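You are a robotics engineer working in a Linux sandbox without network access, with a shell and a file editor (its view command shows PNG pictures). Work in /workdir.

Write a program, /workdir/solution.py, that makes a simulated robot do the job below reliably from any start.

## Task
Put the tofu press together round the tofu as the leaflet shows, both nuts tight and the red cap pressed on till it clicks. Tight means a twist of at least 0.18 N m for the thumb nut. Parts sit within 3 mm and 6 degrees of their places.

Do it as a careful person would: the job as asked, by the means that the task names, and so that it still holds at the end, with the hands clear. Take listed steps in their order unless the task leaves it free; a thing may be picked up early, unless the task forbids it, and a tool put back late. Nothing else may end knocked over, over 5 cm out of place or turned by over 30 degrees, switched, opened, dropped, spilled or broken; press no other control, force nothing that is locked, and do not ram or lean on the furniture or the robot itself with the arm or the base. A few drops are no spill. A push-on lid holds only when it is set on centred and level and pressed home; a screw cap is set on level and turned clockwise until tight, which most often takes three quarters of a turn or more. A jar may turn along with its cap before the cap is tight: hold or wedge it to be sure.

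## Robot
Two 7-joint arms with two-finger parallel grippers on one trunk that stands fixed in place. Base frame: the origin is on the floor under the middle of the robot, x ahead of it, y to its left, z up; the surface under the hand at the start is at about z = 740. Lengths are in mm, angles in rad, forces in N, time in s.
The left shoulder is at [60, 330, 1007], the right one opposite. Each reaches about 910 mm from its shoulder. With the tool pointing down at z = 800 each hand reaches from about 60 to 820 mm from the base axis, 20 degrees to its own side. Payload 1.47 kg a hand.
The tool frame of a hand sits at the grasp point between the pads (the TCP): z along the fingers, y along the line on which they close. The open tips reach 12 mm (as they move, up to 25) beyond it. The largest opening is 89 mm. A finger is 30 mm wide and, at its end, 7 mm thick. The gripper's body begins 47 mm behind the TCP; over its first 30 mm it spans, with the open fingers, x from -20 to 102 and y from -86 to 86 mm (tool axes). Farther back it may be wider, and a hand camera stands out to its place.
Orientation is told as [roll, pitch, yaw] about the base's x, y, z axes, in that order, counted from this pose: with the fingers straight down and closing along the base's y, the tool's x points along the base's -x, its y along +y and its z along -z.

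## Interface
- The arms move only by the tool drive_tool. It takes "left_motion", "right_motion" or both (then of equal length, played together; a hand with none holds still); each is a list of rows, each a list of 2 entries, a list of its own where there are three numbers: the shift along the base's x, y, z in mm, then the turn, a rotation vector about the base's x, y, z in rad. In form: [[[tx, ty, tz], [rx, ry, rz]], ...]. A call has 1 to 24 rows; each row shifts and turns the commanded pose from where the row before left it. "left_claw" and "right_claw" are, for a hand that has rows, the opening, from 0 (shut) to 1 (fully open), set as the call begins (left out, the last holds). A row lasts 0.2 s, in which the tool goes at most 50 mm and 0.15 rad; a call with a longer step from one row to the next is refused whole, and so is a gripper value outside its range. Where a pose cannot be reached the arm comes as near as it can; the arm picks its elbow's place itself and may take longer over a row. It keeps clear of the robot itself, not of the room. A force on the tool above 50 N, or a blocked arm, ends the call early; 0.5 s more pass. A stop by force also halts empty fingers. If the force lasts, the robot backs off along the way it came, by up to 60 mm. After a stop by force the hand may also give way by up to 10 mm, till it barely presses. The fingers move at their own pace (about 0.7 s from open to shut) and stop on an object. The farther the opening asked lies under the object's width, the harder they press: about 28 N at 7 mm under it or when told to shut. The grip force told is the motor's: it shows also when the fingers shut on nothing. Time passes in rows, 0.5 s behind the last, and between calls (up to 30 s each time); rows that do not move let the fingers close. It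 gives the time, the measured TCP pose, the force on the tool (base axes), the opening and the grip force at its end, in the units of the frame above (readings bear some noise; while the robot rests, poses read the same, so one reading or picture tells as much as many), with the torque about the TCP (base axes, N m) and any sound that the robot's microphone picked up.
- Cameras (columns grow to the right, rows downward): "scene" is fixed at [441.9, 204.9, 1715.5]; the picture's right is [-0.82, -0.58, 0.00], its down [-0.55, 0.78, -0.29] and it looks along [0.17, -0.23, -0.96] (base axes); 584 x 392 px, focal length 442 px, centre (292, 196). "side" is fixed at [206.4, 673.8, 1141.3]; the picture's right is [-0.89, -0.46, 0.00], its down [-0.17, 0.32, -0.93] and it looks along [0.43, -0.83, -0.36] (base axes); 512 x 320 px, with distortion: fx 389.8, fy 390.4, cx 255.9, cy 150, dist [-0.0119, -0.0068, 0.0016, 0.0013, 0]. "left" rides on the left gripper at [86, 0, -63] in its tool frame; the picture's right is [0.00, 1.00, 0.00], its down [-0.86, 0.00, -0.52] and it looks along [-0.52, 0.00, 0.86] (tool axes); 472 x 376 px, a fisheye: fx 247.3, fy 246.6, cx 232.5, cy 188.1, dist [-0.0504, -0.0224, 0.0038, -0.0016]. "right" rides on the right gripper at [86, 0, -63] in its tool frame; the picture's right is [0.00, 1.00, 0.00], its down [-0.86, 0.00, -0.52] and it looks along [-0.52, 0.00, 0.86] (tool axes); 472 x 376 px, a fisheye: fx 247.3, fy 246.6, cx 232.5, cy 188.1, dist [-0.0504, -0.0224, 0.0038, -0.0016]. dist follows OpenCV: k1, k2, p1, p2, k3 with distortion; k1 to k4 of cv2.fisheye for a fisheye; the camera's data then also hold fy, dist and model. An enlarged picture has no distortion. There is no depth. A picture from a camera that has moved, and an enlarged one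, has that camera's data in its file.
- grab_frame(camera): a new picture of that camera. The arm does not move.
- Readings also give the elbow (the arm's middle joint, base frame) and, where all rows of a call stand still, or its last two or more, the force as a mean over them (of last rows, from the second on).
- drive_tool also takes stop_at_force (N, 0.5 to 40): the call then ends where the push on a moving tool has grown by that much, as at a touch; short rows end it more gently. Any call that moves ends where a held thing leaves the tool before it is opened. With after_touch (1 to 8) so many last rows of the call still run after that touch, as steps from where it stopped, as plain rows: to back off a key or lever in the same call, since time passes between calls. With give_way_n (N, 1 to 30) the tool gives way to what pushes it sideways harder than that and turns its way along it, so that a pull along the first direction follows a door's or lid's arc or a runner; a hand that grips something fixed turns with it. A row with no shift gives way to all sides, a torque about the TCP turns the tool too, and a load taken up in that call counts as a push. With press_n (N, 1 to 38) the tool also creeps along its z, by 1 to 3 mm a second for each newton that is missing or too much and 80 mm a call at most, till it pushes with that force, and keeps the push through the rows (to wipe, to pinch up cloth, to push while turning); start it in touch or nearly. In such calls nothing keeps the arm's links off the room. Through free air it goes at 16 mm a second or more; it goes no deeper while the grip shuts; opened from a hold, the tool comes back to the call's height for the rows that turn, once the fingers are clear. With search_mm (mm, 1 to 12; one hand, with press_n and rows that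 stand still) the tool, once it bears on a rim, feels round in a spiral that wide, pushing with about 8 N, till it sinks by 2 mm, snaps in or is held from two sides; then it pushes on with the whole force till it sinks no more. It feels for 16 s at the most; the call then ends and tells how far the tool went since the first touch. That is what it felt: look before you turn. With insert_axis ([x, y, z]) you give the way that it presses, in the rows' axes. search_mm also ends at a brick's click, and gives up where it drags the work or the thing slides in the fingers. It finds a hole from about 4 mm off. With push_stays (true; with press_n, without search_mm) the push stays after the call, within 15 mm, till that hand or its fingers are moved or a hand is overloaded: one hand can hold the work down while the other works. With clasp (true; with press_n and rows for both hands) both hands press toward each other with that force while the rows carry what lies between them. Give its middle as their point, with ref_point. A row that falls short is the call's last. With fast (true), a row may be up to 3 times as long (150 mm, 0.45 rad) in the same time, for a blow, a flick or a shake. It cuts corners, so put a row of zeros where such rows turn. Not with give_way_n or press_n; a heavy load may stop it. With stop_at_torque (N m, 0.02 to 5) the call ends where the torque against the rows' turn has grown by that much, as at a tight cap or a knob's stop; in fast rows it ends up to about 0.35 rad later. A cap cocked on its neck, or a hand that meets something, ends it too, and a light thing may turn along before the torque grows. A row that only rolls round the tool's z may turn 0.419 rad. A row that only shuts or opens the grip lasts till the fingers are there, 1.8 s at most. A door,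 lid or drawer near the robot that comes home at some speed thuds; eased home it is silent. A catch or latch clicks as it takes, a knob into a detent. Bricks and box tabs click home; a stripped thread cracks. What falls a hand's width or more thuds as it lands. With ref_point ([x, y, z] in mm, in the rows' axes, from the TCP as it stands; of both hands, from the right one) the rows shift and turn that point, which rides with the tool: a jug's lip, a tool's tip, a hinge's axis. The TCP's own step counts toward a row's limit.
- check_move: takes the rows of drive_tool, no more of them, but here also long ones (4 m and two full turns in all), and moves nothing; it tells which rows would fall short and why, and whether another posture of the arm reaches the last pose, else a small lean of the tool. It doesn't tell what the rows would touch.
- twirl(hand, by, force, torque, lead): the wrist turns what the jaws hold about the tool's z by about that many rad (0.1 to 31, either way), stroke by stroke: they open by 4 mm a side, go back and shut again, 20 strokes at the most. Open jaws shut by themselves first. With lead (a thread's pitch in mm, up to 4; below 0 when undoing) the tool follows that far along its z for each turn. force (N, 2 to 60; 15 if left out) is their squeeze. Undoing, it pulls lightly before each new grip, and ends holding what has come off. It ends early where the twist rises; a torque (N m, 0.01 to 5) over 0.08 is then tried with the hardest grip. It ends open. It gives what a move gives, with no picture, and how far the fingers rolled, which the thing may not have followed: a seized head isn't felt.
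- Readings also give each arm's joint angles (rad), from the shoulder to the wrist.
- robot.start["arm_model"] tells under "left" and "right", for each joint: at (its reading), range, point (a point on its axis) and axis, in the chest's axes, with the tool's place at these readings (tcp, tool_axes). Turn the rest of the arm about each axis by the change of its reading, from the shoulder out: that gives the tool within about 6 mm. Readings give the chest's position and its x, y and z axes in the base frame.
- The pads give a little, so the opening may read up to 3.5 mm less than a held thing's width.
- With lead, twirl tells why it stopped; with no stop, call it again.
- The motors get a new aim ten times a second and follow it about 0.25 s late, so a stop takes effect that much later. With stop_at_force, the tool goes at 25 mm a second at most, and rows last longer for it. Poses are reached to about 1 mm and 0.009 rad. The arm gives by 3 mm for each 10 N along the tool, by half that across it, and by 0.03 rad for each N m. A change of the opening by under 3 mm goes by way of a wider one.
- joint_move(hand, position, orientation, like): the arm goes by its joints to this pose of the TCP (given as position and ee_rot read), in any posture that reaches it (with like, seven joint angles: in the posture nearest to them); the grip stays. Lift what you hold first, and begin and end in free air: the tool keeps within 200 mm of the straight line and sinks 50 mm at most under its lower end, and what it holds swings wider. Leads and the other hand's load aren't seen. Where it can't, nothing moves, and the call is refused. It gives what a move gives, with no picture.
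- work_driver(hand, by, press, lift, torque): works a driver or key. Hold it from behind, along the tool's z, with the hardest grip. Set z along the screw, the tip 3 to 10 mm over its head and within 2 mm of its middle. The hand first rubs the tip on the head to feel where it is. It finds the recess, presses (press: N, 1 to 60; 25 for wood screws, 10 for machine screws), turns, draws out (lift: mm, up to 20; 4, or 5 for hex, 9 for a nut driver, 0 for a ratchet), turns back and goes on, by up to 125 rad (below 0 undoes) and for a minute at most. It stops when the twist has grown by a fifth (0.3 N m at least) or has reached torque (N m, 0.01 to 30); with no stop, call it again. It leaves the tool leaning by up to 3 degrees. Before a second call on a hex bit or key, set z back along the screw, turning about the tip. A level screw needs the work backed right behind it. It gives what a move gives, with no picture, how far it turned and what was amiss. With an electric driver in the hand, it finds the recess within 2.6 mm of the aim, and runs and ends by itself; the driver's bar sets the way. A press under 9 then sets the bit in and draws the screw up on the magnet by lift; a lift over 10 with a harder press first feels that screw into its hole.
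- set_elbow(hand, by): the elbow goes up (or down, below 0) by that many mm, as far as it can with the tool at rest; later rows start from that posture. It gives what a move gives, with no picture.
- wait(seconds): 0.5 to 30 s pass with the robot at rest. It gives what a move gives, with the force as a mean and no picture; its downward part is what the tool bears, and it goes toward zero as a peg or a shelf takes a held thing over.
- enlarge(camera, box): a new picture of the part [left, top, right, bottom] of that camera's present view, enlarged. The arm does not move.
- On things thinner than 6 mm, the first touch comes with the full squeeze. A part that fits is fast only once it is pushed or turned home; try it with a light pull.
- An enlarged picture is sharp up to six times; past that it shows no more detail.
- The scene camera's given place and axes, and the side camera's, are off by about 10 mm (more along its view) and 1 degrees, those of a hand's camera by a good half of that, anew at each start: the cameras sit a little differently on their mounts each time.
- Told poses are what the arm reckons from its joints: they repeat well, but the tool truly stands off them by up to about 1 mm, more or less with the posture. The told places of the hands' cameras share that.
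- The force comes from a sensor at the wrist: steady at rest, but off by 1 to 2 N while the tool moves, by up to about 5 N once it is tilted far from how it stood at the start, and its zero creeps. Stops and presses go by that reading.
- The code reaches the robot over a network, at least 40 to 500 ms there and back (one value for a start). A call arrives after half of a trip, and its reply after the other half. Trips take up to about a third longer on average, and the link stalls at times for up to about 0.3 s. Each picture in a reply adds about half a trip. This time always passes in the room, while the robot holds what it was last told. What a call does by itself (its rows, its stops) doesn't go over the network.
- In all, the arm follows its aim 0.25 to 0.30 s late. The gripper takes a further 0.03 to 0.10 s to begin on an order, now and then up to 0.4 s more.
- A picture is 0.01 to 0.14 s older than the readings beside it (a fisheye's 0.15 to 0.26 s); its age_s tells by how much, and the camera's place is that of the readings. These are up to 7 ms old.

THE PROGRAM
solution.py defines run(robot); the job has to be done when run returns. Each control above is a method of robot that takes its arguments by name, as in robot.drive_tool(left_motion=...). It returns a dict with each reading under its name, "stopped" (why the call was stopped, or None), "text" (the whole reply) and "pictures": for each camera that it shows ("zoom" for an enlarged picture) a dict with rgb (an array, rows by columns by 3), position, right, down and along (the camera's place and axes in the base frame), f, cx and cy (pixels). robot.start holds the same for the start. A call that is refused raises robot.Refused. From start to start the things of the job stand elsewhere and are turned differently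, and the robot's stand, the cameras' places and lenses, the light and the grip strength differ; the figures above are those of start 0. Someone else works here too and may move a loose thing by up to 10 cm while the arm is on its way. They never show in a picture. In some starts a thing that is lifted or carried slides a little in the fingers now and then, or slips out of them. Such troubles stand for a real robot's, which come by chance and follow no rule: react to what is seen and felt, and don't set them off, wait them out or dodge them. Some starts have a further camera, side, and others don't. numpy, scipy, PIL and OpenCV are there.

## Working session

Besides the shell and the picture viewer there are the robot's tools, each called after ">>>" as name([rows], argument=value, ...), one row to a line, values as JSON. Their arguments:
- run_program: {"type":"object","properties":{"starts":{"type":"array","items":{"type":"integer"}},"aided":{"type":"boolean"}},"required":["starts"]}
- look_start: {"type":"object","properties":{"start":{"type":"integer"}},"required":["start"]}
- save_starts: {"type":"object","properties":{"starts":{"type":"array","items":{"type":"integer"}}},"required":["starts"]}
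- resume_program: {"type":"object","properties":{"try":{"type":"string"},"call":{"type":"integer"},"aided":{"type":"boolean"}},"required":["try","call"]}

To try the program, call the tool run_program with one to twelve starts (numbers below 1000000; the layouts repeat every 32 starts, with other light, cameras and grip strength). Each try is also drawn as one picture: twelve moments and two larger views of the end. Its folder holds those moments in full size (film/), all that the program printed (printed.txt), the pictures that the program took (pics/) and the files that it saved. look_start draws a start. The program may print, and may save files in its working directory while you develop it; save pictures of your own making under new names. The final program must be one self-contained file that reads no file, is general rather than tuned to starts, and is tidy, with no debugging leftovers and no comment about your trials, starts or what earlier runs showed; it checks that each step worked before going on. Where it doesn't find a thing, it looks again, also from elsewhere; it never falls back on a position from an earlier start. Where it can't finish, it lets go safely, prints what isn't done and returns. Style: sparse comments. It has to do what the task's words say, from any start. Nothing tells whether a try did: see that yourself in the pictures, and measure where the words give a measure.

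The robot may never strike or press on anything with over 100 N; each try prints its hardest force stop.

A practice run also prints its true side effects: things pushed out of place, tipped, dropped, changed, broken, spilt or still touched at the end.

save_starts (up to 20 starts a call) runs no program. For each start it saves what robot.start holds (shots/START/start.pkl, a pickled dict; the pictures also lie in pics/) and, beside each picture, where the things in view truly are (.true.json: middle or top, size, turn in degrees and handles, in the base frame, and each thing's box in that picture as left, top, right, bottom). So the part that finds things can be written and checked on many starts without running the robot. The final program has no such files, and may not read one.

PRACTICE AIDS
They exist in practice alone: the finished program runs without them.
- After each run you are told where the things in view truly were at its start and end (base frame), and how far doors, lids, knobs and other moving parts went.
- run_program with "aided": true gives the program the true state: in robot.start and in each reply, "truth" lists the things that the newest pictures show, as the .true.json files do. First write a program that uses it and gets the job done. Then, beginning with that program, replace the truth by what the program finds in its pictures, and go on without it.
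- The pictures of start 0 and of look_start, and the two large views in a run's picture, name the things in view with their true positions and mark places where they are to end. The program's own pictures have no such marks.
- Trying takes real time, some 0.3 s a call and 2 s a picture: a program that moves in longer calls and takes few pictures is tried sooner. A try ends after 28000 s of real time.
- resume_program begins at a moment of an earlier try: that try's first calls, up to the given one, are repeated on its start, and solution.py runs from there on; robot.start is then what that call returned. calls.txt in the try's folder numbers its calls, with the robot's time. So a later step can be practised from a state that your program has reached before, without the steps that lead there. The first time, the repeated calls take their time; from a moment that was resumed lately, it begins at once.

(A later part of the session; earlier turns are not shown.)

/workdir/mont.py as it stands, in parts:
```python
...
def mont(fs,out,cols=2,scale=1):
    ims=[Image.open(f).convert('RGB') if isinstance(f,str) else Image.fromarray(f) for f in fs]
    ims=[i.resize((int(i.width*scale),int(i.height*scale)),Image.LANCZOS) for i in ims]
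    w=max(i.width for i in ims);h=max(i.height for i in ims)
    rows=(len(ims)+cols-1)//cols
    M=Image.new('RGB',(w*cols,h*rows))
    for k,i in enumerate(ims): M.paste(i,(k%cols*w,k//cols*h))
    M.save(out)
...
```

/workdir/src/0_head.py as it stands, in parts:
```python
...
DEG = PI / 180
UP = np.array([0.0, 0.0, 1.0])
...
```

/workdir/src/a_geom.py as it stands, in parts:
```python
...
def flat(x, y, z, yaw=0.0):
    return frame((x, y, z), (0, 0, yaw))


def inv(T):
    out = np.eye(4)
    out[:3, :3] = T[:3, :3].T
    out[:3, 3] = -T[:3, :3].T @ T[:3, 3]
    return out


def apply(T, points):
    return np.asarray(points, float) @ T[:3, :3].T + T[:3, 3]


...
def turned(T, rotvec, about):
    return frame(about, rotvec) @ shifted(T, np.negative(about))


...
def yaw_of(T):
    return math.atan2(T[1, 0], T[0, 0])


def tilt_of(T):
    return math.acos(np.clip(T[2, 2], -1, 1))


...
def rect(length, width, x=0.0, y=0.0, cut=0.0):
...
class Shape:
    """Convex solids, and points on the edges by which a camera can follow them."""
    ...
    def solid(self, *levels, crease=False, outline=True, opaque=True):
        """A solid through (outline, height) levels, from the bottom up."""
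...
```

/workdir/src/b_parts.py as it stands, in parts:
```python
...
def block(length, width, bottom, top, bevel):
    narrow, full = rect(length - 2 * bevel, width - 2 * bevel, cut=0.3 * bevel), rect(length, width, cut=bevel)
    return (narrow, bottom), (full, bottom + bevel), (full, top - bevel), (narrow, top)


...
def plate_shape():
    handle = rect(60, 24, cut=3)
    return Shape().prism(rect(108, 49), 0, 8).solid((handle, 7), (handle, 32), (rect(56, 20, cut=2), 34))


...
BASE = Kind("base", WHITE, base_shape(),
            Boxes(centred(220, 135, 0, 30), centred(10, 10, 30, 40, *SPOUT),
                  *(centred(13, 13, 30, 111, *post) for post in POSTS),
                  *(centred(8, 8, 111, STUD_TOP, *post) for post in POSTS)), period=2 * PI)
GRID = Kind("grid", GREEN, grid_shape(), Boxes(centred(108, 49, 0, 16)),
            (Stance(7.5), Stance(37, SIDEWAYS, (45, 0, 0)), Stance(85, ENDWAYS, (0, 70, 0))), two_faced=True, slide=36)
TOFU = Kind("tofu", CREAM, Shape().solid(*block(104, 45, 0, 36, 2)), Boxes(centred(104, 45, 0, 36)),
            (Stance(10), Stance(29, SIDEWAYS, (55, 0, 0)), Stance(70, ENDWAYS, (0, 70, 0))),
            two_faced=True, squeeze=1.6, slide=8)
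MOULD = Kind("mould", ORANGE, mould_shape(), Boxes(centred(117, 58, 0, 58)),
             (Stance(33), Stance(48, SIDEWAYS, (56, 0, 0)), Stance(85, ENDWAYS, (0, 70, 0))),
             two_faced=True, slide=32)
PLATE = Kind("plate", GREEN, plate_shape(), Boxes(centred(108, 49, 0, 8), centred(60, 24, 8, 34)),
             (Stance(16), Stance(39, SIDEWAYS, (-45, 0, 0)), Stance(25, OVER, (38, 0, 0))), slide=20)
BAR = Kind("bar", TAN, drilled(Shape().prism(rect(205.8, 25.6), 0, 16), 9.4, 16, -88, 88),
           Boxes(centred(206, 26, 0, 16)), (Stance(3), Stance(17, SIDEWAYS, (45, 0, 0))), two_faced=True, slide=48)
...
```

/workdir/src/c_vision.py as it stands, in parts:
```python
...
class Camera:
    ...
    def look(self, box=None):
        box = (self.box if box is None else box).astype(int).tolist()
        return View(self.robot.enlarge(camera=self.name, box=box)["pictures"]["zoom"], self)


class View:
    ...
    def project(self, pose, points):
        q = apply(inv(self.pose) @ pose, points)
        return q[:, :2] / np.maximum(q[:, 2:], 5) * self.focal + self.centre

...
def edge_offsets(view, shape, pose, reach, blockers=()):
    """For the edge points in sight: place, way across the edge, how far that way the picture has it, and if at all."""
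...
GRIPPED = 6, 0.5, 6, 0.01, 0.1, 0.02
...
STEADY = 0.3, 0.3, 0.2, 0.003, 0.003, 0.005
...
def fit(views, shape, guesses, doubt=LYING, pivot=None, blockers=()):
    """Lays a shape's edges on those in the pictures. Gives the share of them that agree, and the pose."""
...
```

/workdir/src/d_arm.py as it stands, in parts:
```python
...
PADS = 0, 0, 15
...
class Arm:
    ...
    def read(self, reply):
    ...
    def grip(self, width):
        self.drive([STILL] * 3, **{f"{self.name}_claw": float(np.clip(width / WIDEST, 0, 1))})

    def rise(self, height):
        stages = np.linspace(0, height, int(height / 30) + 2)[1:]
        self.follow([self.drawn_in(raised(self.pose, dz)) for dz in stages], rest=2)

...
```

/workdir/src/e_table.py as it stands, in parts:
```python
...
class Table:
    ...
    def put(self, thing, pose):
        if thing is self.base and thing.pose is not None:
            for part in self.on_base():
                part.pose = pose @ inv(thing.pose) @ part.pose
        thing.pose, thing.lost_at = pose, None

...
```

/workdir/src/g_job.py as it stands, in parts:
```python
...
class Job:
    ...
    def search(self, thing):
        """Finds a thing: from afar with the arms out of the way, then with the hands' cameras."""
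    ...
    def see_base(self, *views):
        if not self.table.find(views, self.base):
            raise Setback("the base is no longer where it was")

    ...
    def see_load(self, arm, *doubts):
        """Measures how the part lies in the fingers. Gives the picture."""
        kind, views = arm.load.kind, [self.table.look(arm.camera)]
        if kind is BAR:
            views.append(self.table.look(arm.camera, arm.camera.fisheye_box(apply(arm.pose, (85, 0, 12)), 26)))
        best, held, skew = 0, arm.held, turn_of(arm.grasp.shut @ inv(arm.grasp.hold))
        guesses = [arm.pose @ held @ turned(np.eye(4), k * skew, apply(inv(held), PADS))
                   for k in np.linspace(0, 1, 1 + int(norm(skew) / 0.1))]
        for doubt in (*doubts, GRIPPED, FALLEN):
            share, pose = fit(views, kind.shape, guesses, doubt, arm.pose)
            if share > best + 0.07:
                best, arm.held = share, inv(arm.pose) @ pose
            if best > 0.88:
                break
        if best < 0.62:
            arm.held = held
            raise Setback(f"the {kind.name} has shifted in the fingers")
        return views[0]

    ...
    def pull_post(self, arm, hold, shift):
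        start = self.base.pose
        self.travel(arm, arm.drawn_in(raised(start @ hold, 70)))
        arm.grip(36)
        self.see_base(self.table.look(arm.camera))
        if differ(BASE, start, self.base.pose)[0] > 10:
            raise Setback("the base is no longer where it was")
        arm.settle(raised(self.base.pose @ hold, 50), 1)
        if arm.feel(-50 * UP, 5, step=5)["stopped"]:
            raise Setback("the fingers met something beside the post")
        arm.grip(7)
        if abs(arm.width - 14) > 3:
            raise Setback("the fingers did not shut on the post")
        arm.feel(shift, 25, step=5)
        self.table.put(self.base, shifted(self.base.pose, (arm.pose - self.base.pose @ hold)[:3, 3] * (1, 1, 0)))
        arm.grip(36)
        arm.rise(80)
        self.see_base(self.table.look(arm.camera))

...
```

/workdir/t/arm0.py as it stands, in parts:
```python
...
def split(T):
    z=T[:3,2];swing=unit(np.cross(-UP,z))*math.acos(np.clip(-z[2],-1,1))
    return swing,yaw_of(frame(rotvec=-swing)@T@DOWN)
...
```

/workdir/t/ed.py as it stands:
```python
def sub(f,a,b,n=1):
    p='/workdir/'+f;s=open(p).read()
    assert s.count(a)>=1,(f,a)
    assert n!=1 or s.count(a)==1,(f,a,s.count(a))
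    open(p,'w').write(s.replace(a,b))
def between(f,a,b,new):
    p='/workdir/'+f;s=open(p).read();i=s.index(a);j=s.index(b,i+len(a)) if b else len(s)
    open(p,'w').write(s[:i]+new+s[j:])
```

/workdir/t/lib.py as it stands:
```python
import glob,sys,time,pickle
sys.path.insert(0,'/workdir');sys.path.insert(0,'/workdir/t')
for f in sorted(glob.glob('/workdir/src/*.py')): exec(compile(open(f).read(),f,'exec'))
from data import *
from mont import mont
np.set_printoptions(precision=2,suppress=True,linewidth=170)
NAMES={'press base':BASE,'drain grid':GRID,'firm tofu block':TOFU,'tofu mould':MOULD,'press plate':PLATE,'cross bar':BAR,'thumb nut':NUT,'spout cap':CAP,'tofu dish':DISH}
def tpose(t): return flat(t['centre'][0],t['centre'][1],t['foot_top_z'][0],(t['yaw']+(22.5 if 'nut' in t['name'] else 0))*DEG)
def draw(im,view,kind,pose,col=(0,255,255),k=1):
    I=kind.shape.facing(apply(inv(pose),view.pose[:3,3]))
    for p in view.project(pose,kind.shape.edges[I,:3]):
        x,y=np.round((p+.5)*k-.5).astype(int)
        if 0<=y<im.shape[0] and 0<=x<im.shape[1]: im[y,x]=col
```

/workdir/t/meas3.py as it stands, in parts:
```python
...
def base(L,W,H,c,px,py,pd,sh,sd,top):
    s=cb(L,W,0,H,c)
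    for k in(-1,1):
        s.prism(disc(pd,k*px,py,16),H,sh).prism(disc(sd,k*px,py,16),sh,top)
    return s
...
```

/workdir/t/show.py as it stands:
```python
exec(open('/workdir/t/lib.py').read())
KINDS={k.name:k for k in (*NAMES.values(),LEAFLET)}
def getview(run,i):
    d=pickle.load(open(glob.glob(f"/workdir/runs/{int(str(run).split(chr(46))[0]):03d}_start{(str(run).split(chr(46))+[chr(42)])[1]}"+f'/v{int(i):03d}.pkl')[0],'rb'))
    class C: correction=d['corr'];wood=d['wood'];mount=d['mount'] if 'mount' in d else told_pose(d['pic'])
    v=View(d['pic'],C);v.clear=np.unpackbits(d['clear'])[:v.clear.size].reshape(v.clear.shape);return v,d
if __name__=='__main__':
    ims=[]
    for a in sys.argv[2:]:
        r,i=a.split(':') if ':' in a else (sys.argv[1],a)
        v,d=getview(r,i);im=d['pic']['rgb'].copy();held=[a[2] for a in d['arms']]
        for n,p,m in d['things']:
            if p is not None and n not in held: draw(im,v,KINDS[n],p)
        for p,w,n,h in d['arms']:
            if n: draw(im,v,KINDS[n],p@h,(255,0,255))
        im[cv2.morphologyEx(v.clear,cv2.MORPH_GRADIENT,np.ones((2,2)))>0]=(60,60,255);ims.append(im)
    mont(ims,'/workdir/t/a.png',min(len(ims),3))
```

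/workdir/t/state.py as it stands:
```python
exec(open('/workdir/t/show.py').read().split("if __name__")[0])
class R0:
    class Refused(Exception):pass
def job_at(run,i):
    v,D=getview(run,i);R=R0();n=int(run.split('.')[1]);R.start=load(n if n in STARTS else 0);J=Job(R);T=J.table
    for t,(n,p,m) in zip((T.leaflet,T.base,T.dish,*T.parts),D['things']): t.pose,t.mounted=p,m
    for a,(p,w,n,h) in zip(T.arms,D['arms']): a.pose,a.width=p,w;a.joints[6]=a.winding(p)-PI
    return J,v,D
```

View /workdir/t/a.png

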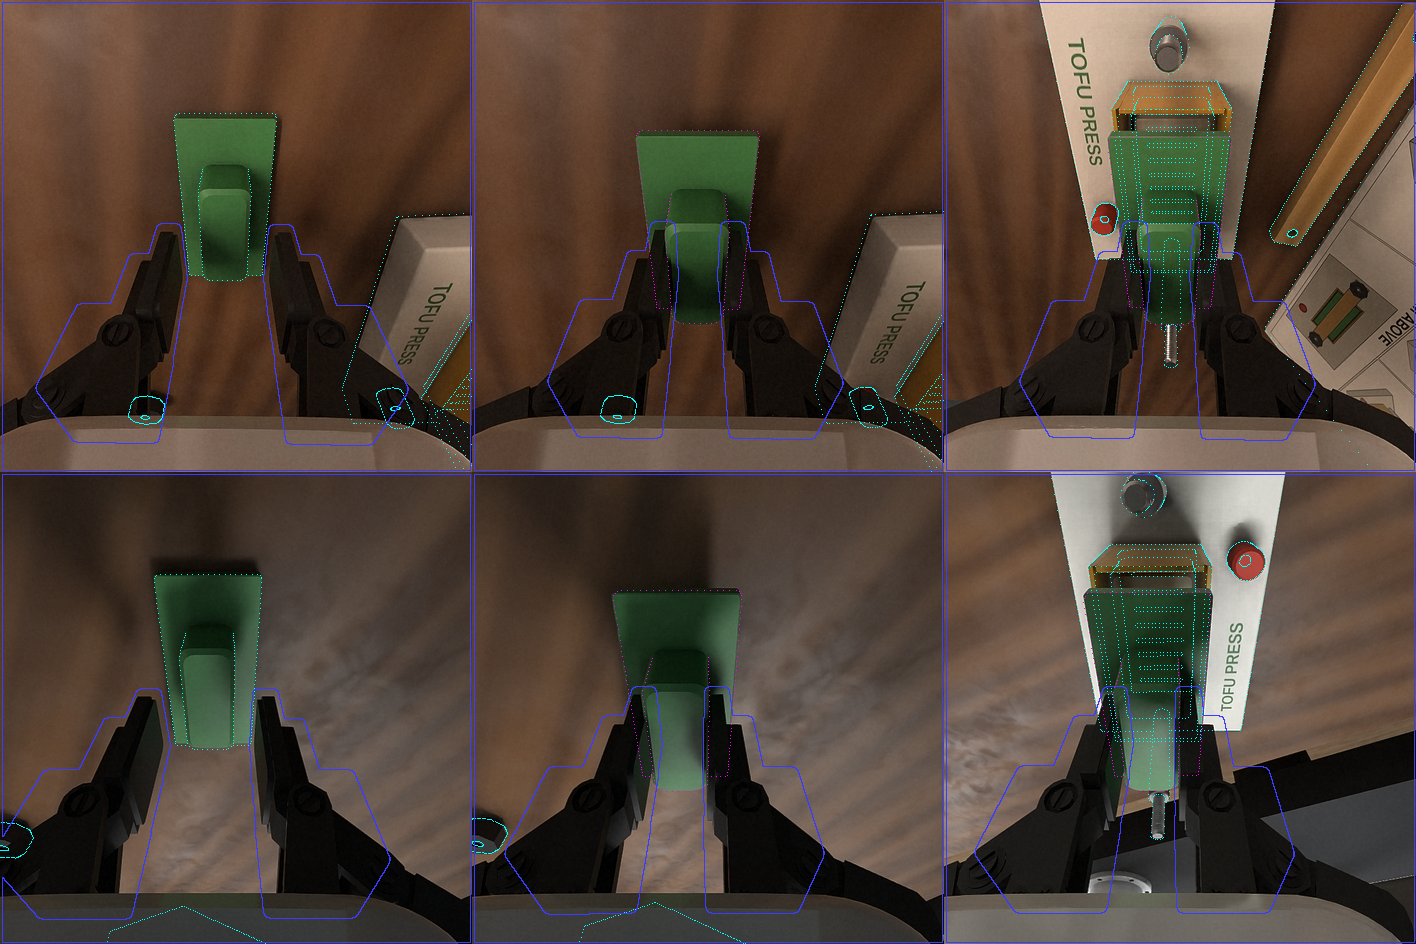

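```bash
cd /workdir && cat > /tmp/z.py <<'E'
exec(open('/workdir/t/show.py').read().split("if __name__")[0])
ims=[]
for r,i in (('29.109',62),('29.109',63),('29.103',76)):
    v,d=getview(r,i);t=[t for t in d['truth'] if t['name']=='press plate'][0];print(t)
    im=cv2.resize(np.clip(d['pic']['rgb']*1.7,0,255).astype(np.uint8),None,None,4,4,cv2.INTER_CUBIC)
    p=[p for n,p,m in d['things'] if n=='plate'][0]
    for P,w,n,h in d['arms']:
        if n: p=P@h
    draw(im,v,PLATE,p,(255,0,255),4);ims.append(im[360:1360,580:1220])
mont(ims,'/workdir/t/a.png',3)
E
python3 /tmp/z.py
```

```text
{'name': 'press plate', 'centre': [500.0, -43.0, 757.0], 'size': [108.0, 49.0, 34.0], 'yaw': 98.0, 'tilt': 0, 'foot_top_z': [740.0, 774.0]}
{'name': 'press plate', 'centre': [501.0, -43.0, 783.0], 'size': [108.0, 49.0, 34.0], 'yaw': 99.0, 'tilt': 0, 'foot_top_z': [766.0, 800.0]}
{'name': 'press plate', 'centre': [681.0, -433.0, 757.0], 'size': [108.0, 49.0, 34.0], 'yaw': -64.0, 'tilt': 0, 'foot_top_z': [740.0, 774.0]}
```

View /workdir/t/a.png

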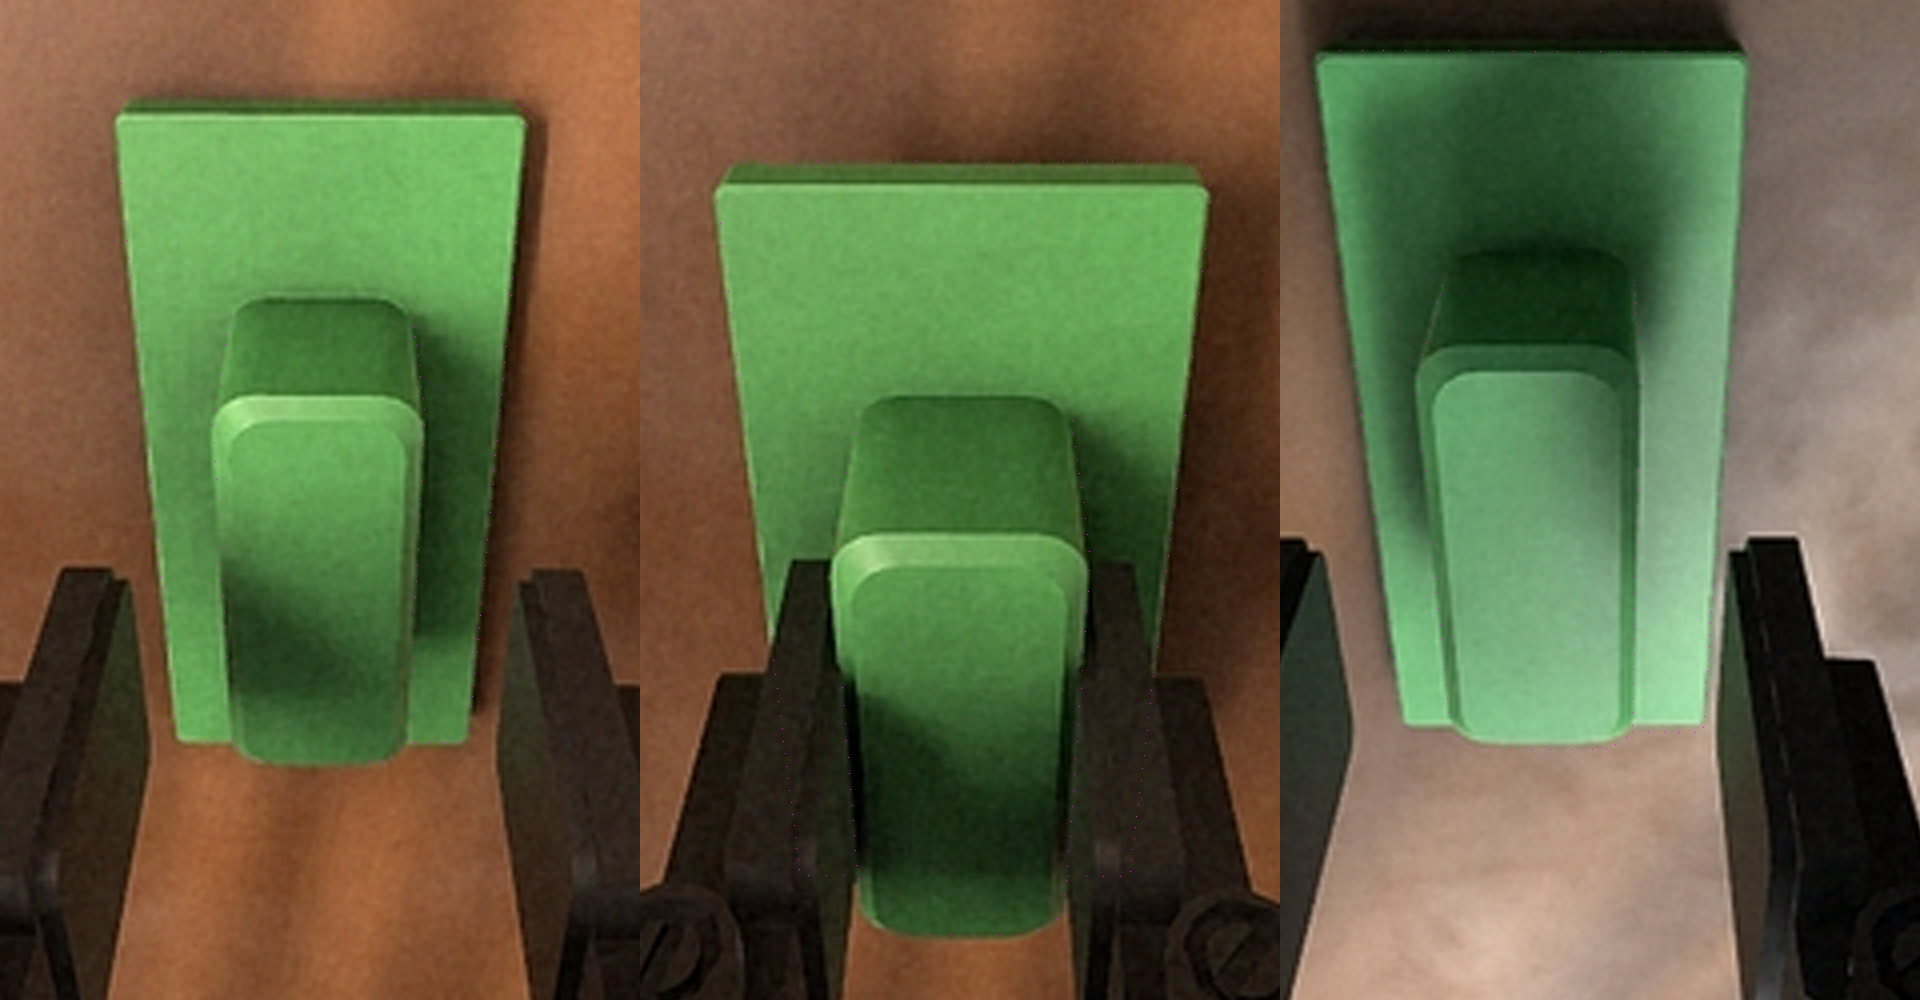

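```bash
cd /workdir && cat > t/bias.py <<'E'
exec(open('/workdir/t/show.py').read().split("if __name__")[0])
import re
def cases(kind,runs=(20,21,23,27,29)):
    out=[]
    for r in runs:
      for d in sorted(glob.glob('/workdir/runs/%03d_*'%r)):
        run=f"{r}.{d.split('start')[1]}";L=open(d+'/trace.txt').read().split('\n');part=None;looks=[]
        for l in L:
            if '-- take' in l: part=l.split()[4];looks=[]
            m=re.search(r'look (left|right) v(\d+)',l)
            if m: looks.append(int(m.group(2)))
            if '-- insert' in l and part==kind.name:
                out.append((run,looks[-2-(kind is BAR)],looks[-1-(kind is BAR)]));part=None
    return out
def err(kind,p,d,tool):
    c=apply(p,kind.body.centre);ts=[t for t in d['truth'] if NAMES.get(t['name']) is kind]
    if not ts: return np.full(4,np.nan)
    t=min(ts,key=lambda t:norm(t['centre']-c));Y=flat(0,0,0,yaw_of(tool))
    return np.r_[Y[:3,:3].T@(c-t['centre']),tilt_of(p)/DEG-t['tilt']]
def prep(kind): return [(run,getview(run,i),getview(run,j)) for run,i,j in cases(kind)]
def evaluate(kind,shape,data,label='',doubt=GRIPPED,verbose=False):
    E=[]
    for run,(v,d),(w,e) in data:
        tool=[P for P,_,n,h in e['arms'] if n][0];held=[P@h for P,_,n,h in e['arms'] if n][0]
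        P0=min([p for n,p,m in e['things'] if n==kind.name and p is not None],key=lambda p:norm((p-held)[:3,3]))
        q,p=fit([v],shape,[P0]);g=held@inv(P0)@p
        q2,p2=fit([w],shape,[g],doubt,tool)
        E.append(np.r_[q,err(kind,p,d,tool)[:3],q2,err(kind,p2,e,tool)])
        if verbose: print(run,E[-1])
    E=np.array(E);print(kind.name,label,len(E),'mean',np.nanmean(E,0),'sd',np.nanstd(E,0),'minq',E[:,[0,4]].min(0),flush=True)
if __name__=='__main__':
    for k in (GRID,TOFU,MOULD): evaluate(k,k.shape,prep(k))
    D=prep(PLATE);evaluate(PLATE,PLATE.shape,D)
    h=rect(60,24,cut=3)
    for b in (.5,.8):
        for cr in (False,True):
            evaluate(PLATE,Shape().solid(*block(108,49,0,8,b)).solid((h,8.1 if cr else 7),(h,32),(rect(56,20,cut=2),34),crease=cr),D,(b,cr))
E
time python3 t/bias.py
```

```text
grid  63 mean [ 0.99  0.2   0.04 -0.21  0.99  0.08  0.07 -0.37  0.21] sd [0.01 0.69 0.71 0.31 0.02 0.69 0.66 0.58 0.17] minq [0.95 0.92]
tofu  66 mean [ 1.    0.27  0.09  0.28  0.98  0.13  0.12 -0.18  0.23] sd [0.01 0.83 0.76 0.22 0.04 0.89 0.62 0.49 0.44] minq [0.97 0.77]
mould  64 mean [0.96 0.21 0.1  0.14 0.97 0.2  0.   0.11 0.26] sd [0.03 0.83 0.74 0.3  0.03 0.81 0.61 0.61 0.4 ] minq [0.81 0.88]
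plate  64 mean [ 0.9  -1.14  0.15 -0.36  0.98 -1.74  0.13 -0.92  0.92] sd [0.04 1.06 0.64 0.21 0.02 1.13 0.58 0.57 0.54] minq [0.78 0.93]
plate (0.5, False) 64 mean [ 0.9  -1.01  0.15 -0.27  0.97 -1.26  0.14 -0.62  1.1 ] sd [0.05 0.99 0.64 0.22 0.02 1.18 0.58 0.58 0.77] minq [0.76 0.89]
plate (0.5, True) 64 mean [ 0.91 -0.23  0.14 -0.29  0.93 -0.35  0.12 -0.32  0.33] sd [0.04 0.77 0.63 0.19 0.05 0.73 0.58 0.46 0.28] minq [0.78 0.79]
plate (0.8, False) 64 mean [ 0.91 -0.93  0.15 -0.21  0.97 -1.16  0.13 -0.46  1.23] sd [0.05 1.03 0.64 0.22 0.02 1.26 0.58 0.58 0.78] minq [0.75 0.88]
plate (0.8, True) 64 mean [ 0.92 -0.19  0.14 -0.21  0.93 -0.13  0.11 -0.15  0.28] sd [0.04 0.8  0.63 0.19 0.05 0.69 0.58 0.45 0.21] minq [0.78 0.8 ]
real	1m35.056s
user	1m27.443s
sys	0m1.027s
```

```bash
cd /workdir && cat > /tmp/b2.py <<'E'
exec(open('/workdir/t/bias.py').read().split("if __name__=='__main__':\n    for k")[0])
D=prep(PLATE)
for b,c1,c2,cr in ((.8,3,2,True),(1,3,2,False),(.8,2.5,2.5,False),(.8,3.3,3,False),(.8,3.5,3.5,False)):
    h=rect(60,24,cut=c1)
    evaluate(PLATE,Shape().solid(*block(108,49,0,8,b),crease=cr).solid((h,8),(h,32),(rect(56,20,cut=c2),34),crease=True),D,(b,c1,c2,cr))
E
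python3 /tmp/b2.py
```

```text
plate (0.8, 3, 2, True) 64 mean [ 0.81  0.01  0.13 -0.09  0.86  0.16  0.12  0.33  0.67] sd [0.08 0.75 0.64 0.18 0.07 0.73 0.59 0.7  0.7 ] minq [0.66 0.72]
plate (1, 3, 2, False) 64 mean [ 0.91 -0.21  0.13 -0.17  0.93  0.01  0.11 -0.02  0.3 ] sd [0.04 0.86 0.63 0.21 0.05 0.7  0.58 0.46 0.19] minq [0.78 0.81]
plate (0.8, 2.5, 2.5, False) 64 mean [ 0.91 -0.27  0.14 -0.23  0.92 -0.14  0.11 -0.14  0.3 ] sd [0.05 0.86 0.63 0.2  0.05 0.69 0.57 0.45 0.21] minq [0.75 0.8 ]
plate (0.8, 3.3, 3, False) 64 mean [ 0.92 -0.16  0.14 -0.2   0.93 -0.1   0.11 -0.1   0.28] sd [0.04 0.79 0.63 0.2  0.05 0.7  0.58 0.46 0.2 ] minq [0.79 0.79]
plate (0.8, 3.5, 3.5, False) 64 mean [ 0.92 -0.13  0.14 -0.18  0.94 -0.08  0.11 -0.07  0.29] sd [0.04 0.79 0.64 0.2  0.05 0.7  0.58 0.46 0.22] minq [0.78 0.8 ]
```

```bash
cd /workdir && python3 - <<'E'
exec(open('t/ed.py').read())
between('src/b_parts.py','def plate_shape','def drilled','''def plate_shape():
    handle, crown = rect(60, 24, cut=3.5), rect(56, 20, cut=3.5)
    return Shape().solid(*block(108, 49, 0, 8, 0.8)).solid((handle, 8), (handle, 32), (crown, 34), crease=True)


''')
E
cat > /tmp/z.py <<'E'
exec(open('/workdir/t/show.py').read().split("if __name__")[0])
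ims=[]
for r,i in (('29.101',30),('29.101',32)):
    v,d=getview(r,i)
    im=cv2.resize(d['pic']['rgb'],None,None,2,2,cv2.INTER_CUBIC)
    for P,w,n,h in d['arms']:
        if n: p=P@h
    pts,ac,off,seen=edge_offsets(v,GRID.shape,p,1);print(v.grain,seen.mean())
    for q,o,s in zip(v.project(p,pts),off,seen): cv2.circle(im,tuple((q*2+.5).astype(int).tolist()),1,(255,0,0) if not s else (0,255,255) if abs(o)<.5 else (255,255,0),-1)
    ims.append(im)
mont(ims,'/workdir/t/a.png',2)
E
python3 /tmp/z.py; grep -h -A3 "look [lr]" runs/02[0-9]_*/trace.txt | grep -o "fit grid 0\.[0-8]" | sort | uniq -c
```

```text
5.0907445 1.0
6.1687355 0.7546583850931677
      4 fit grid 0.0
      4 fit grid 0.1
      3 fit grid 0.3
      1 fit grid 0.4
      2 fit grid 0.5
      4 fit grid 0.6
      8 fit grid 0.7
     11 fit grid 0.8
```

View /workdir/t/a.png

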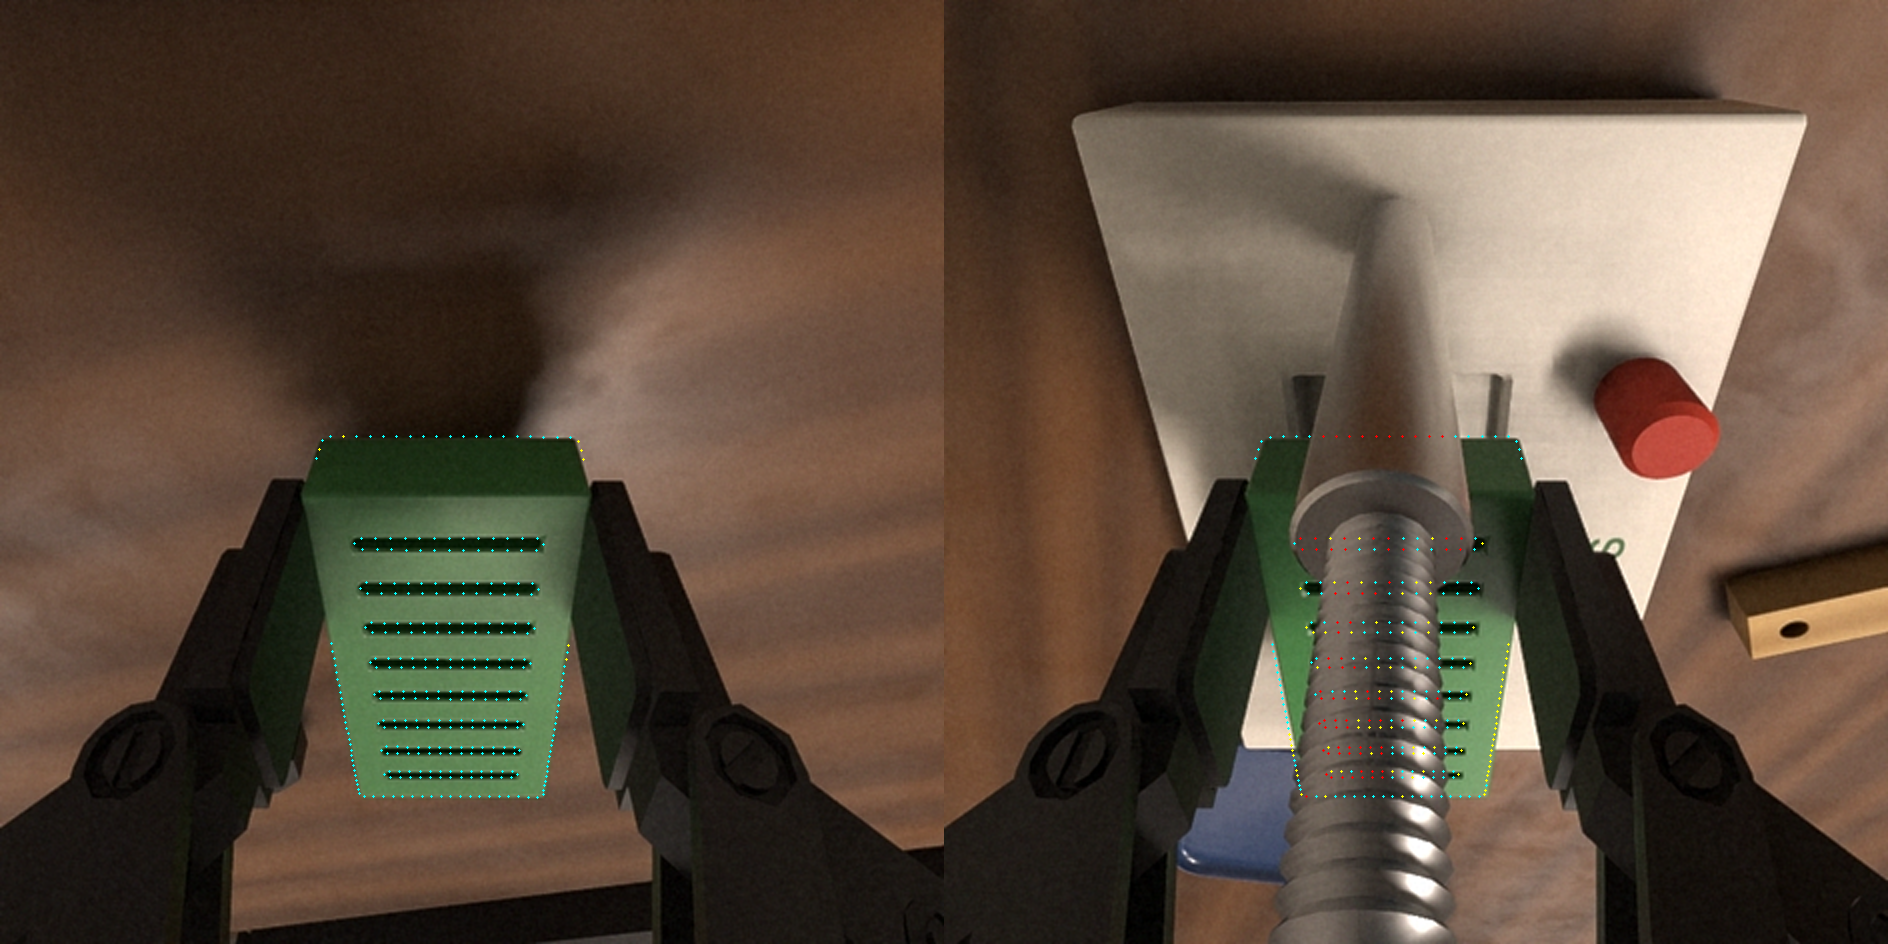

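```bash
cd /workdir && python3 - <<'E'
exec(open('t/ed.py').read())
sub('src/g_job.py','fit(views, kind.shape, guesses, doubt, arm.pose)','fit(views, kind.shape, guesses, doubt, arm.pose, [(BASE.shape, self.base.pose)])')
E
python3 t/show.py 29.100 24 25; grep -n -A22 "SETBACK the base" runs/029_start100/trace.txt | cut -c1-150
```

```text
121:[67 129s] !! SETBACK the base is no longer where it was
122-[67 129s] -- clear_hands real 224 cpu 27
123-[68 136s]   . l 12 [-230.9  300.4    0. ]  [468.1, 181.4, 932.4] F [0.4, 0.2, -0.1] M -0.01 w 35.5 0.0 j7 0.469 el [ 0.68 -0.23 -0.33  2.44 -0.08 
124-[69 138s]   . l 5 [-105.   136.9    0. ]  [363.6, 317.9, 933.0] F [0.2, 0.5, -0.2] M -0.01 w 35.5 0.1 j7 0.541 el [ 0.44 -0.67 -0.4   2.71 -0.26  
125-[70 139s]   . l set_elbow [0. 0. 0.] {'by': 200} [364.1, 317.7, 933.0] F [-0.1, 1.0, 0.0] M -0.02 w 35.5 0.0 j7 0.454 el [ 0.3  -0.64 -0.27  2.71 
126-[71 142s]   . l 7 [-64.   82.5  74. ]  [299.4, 401.6, 1006.7] F [0.3, 0.5, 0.3] M -0.01 w 35.5 0.0 j7 0.398 el [ 0.13 -0.86 -0.3   2.58 -0.23  1.4
127-[72 142s] look scene v026
128-[73 142s] look scene v027
129-[73 142s]    fit base 0.93 [636.2 -70.9 741.4] -39.5 [-0. -0.] d [-1.1  0.1  1.4] err [-0.8  0.1  1.9] 0.5 tilt 0/0
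130-[73 142s] == mount cap real 237 cpu 28
131-[73 142s] -- check_stack real 248 cpu 31
132-[73 142s] -- take cap real 248 cpu 31
133-[74 142s] chose right tilt 0 cost 0.00 open 38 
134-[75 164s]   . r 10 [216.1  74.7 -82.3]  [516.0, -326.4, 925.0] F [-0.1, 0.2, 0.3] M 0.0 w 88.7 0.0 j7 2.039 el [ 0.16  0.   -0.15  2.16  0.    0.9
135-[76 167s]   . r 6 [ 54.3  20.  -78. ]  [570.6, -306.1, 847.4] F [-0.3, 0.1, 0.2] M 0.0 w 88.7 0.0 j7 1.958 el [ 0.17  0.29 -0.13  2.04  0.05  0.82
136-[77 169s]   . r 3 [0. 0. 0.] {'right_claw': 38.0} [570.6, -306.1, 847.4] F [-0.4, 0.1, 0.4] M 0.0 w 38.0 0.0 j7 1.958 el [ 0.17  0.29 -0.13  2.04 
137-[78 169s] look right v028
138-[78 169s]    fit cap 0.93 [ 569.9 -305.3  740. ] 2.4 [-0.  0.] d [-0.3  1.2 -0. ] err [ 0.9  0.7 -0. ] -1.1 tilt 0/0
139-[78 169s]    fit plate 0.79 [ 669.8 -323.1  740. ] 113.1 [-0.  0.] d [-1.   1.9 -0. ] err [ 0.8  0.9 -0. ] -0.9 tilt 0/0
140-[79 169s] chose right tilt 0 cost 0.00 open 38 
141-[80 184s]   . r 4 [ -0.7   0.8 -53.4] {'stop_at_force': 8} [570.1, -304.4, 794.1] F [-0.2, 0.0, 0.2] M 0.0 w 38.0 0.1 j7 1.955 el [ 0.17  0.39 -0.
142-[81 185s]   . r 2 [-0.1 -0.4 -2.1]  [570.0, -305.0, 791.1] F [-0.4, 0.1, 0.3] M 0.0 w 38.0 0.0 j7 1.951 el [ 0.17  0.4  -0.12  2.07  0.07  0.68] 
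143-[82 185s] look right v029
```

View /workdir/t/a.png

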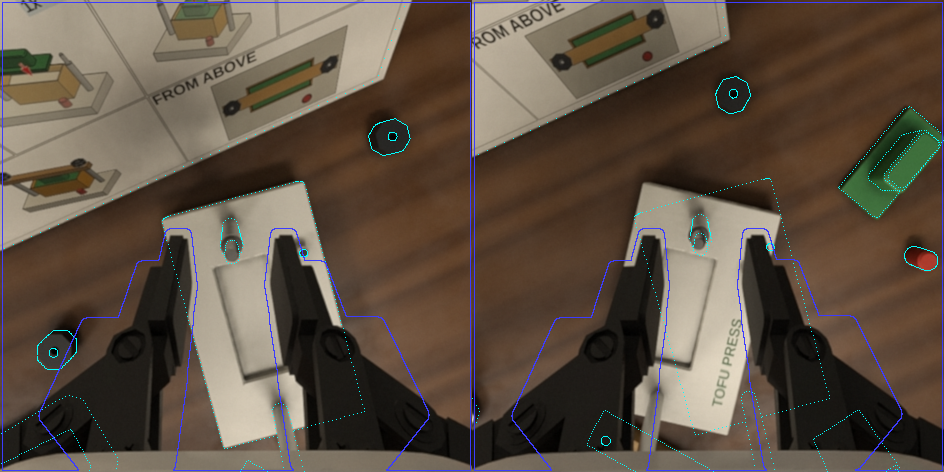

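```bash
cd /workdir && python3 - <<'E'
exec(open('t/ed.py').read())
sub('src/g_job.py','''        arm.grip(36)
        arm.rise(80)
        self.see_base(self.table.look(arm.camera))
''','''        swung = [turned(self.base.pose, turn * UP, apply(arm.pose, PADS)) for turn in np.arange(-7, 8) * 0.1]
        arm.grip(36)
        arm.rise(80)
        view = self.table.look(arm.camera)
        self.table.put(self.base, fit([view], BASE.shape, swung)[1])
        self.see_base(view)
''')
E
cat > /tmp/z.py <<'E'
exec(open('/workdir/t/state.py').read())
J,v,D=job_at('29.100',25);a=J.arms[0];t0=time.time()
sw=[turned(J.base.pose, turn * UP, apply(a.pose, PADS)) for turn in np.arange(-7, 8) * 0.1]
q,p=fit([v],BASE.shape,sw);print(q,p[:3,3],yaw_of(p)/DEG,time.time()-t0)
J,v,D=job_at('29.101',32);P,_,_,h=D['arms'][1];print(fit([v],GRID.shape,[P@h],STEADY,P,[(BASE.shape,J.base.pose)])[0])
E
python3 /tmp/z.py; cat t/mo.py; python3 t/mo.py 23.66:104 23.66:131 23.66:145 23.66:159 21.36:124 27.75:71
```

```text
0.8403755868544601 [637.   -71.43 739.65] -39.6791523852926 3.7123377323150635
0.9864864864864865
exec(open('/workdir/t/show.py').read().split("if __name__")[0])
import re
def table_of(D):
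    T=Table.__new__(Table);T.arms=()
    th=[Thing(KINDS[n],pose=p,mounted=m,fast=m and n in('nut','cap')) for n,p,m in D['things']]
    T.leaflet,T.base,T.dish,*T.parts=th;return T
def cases(run):
    d=glob.glob(f"/workdir/runs/{int(run.split('.')[0]):03d}_start{run.split('.')[1]}")[0]
    for l in open(d+'/trace.txt'):
        m=re.search(r'MADE_OUT (\w+) v(\d+) (\[[^\]]*\])',l)
        if m: yield m.group(1),int(m.group(2)),np.array(eval(m.group(3)))
log=[];_r=refine
def refine(*a):
    r=_r(*a);log.append((round(float(r[0].mean()),2),round(tilt_of(r[1])/DEG/10)*10));return r
if __name__=='__main__':
  ims=[]
  for a in sys.argv[1:]:
    run,*only=a.split(':')
    for name,i,mid in cases(run):
        if only and str(i) not in only: continue
        VD=[getview(run,j) for j in range(i-3,i+1)];D=VD[-1][1];T=table_of(D);k=KINDS[name]
        part=next(p for p in T.parts if p.kind is k and p.pose is None);t0=time.time()
        log.clear();ok=T.make_out([v for v,_ in VD],part,mid)
        ts=[t for _,E in VD for t in E['truth'] if NAMES.get(t['name']) is k];t=min(ts,key=lambda t:norm(t['centre']-mid),default=None)
        print(run,i,name,'truth',t and (t['centre'],t['tilt']),ok and (apply(part.pose,k.body.centre).round(1),round(tilt_of(part.pose)/DEG)),f'{time.time()-t0:.0f}s',sorted({t:s for s,t in sorted(log)}.items(),key=lambda x:-x[1])[:4])
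        for v,E in VD:
            im=E['pic']['rgb'].copy()
            if ok: draw(im,v,k,part.pose)
            ims.append(im)
  mont(ims[:24],'/workdir/t/a.png',4,.8)
23.66 104 plate truth ([573.0, 98.0, 758.0], 117) False 4s [(120, 0.62), (60, 0.48), (110, 0.47), (150, 0.43)]
23.66 131 plate truth ([573.0, 98.0, 758.0], 117) False 4s [(120, 0.62), (150, 0.43), (140, 0.42), (70, 0.34)]
23.66 145 plate truth ([559.0, -70.0, 758.0], 117) (array([558.4, -69.8, 756.6]), 117) 5s [(120, 0.99), (20, 0.52), (160, 0.21), (150, 0.19)]
23.66 159 plate truth ([534.0, -89.0, 757.0], 0) (array([533.8, -88.7, 757. ]), 0) 5s [(0, 0.98), (90, 0.58), (160, 0.44), (170, 0.42)]
21.36 124 plate truth ([641.0, -63.0, 833.0], 0) (array([640.1, -63.4, 832.6]), 0) 4s [(0, 0.92), (170, 0.84), (180, 0.76), (90, 0.5)]
27.75 71 plate truth ([389.0, -273.0, 757.0], 0) (array([ 388.9, -272.8,  757. ]), 0) 5s [(0, 0.95), (170, 0.61), (10, 0.52), (90, 0.45)]
```

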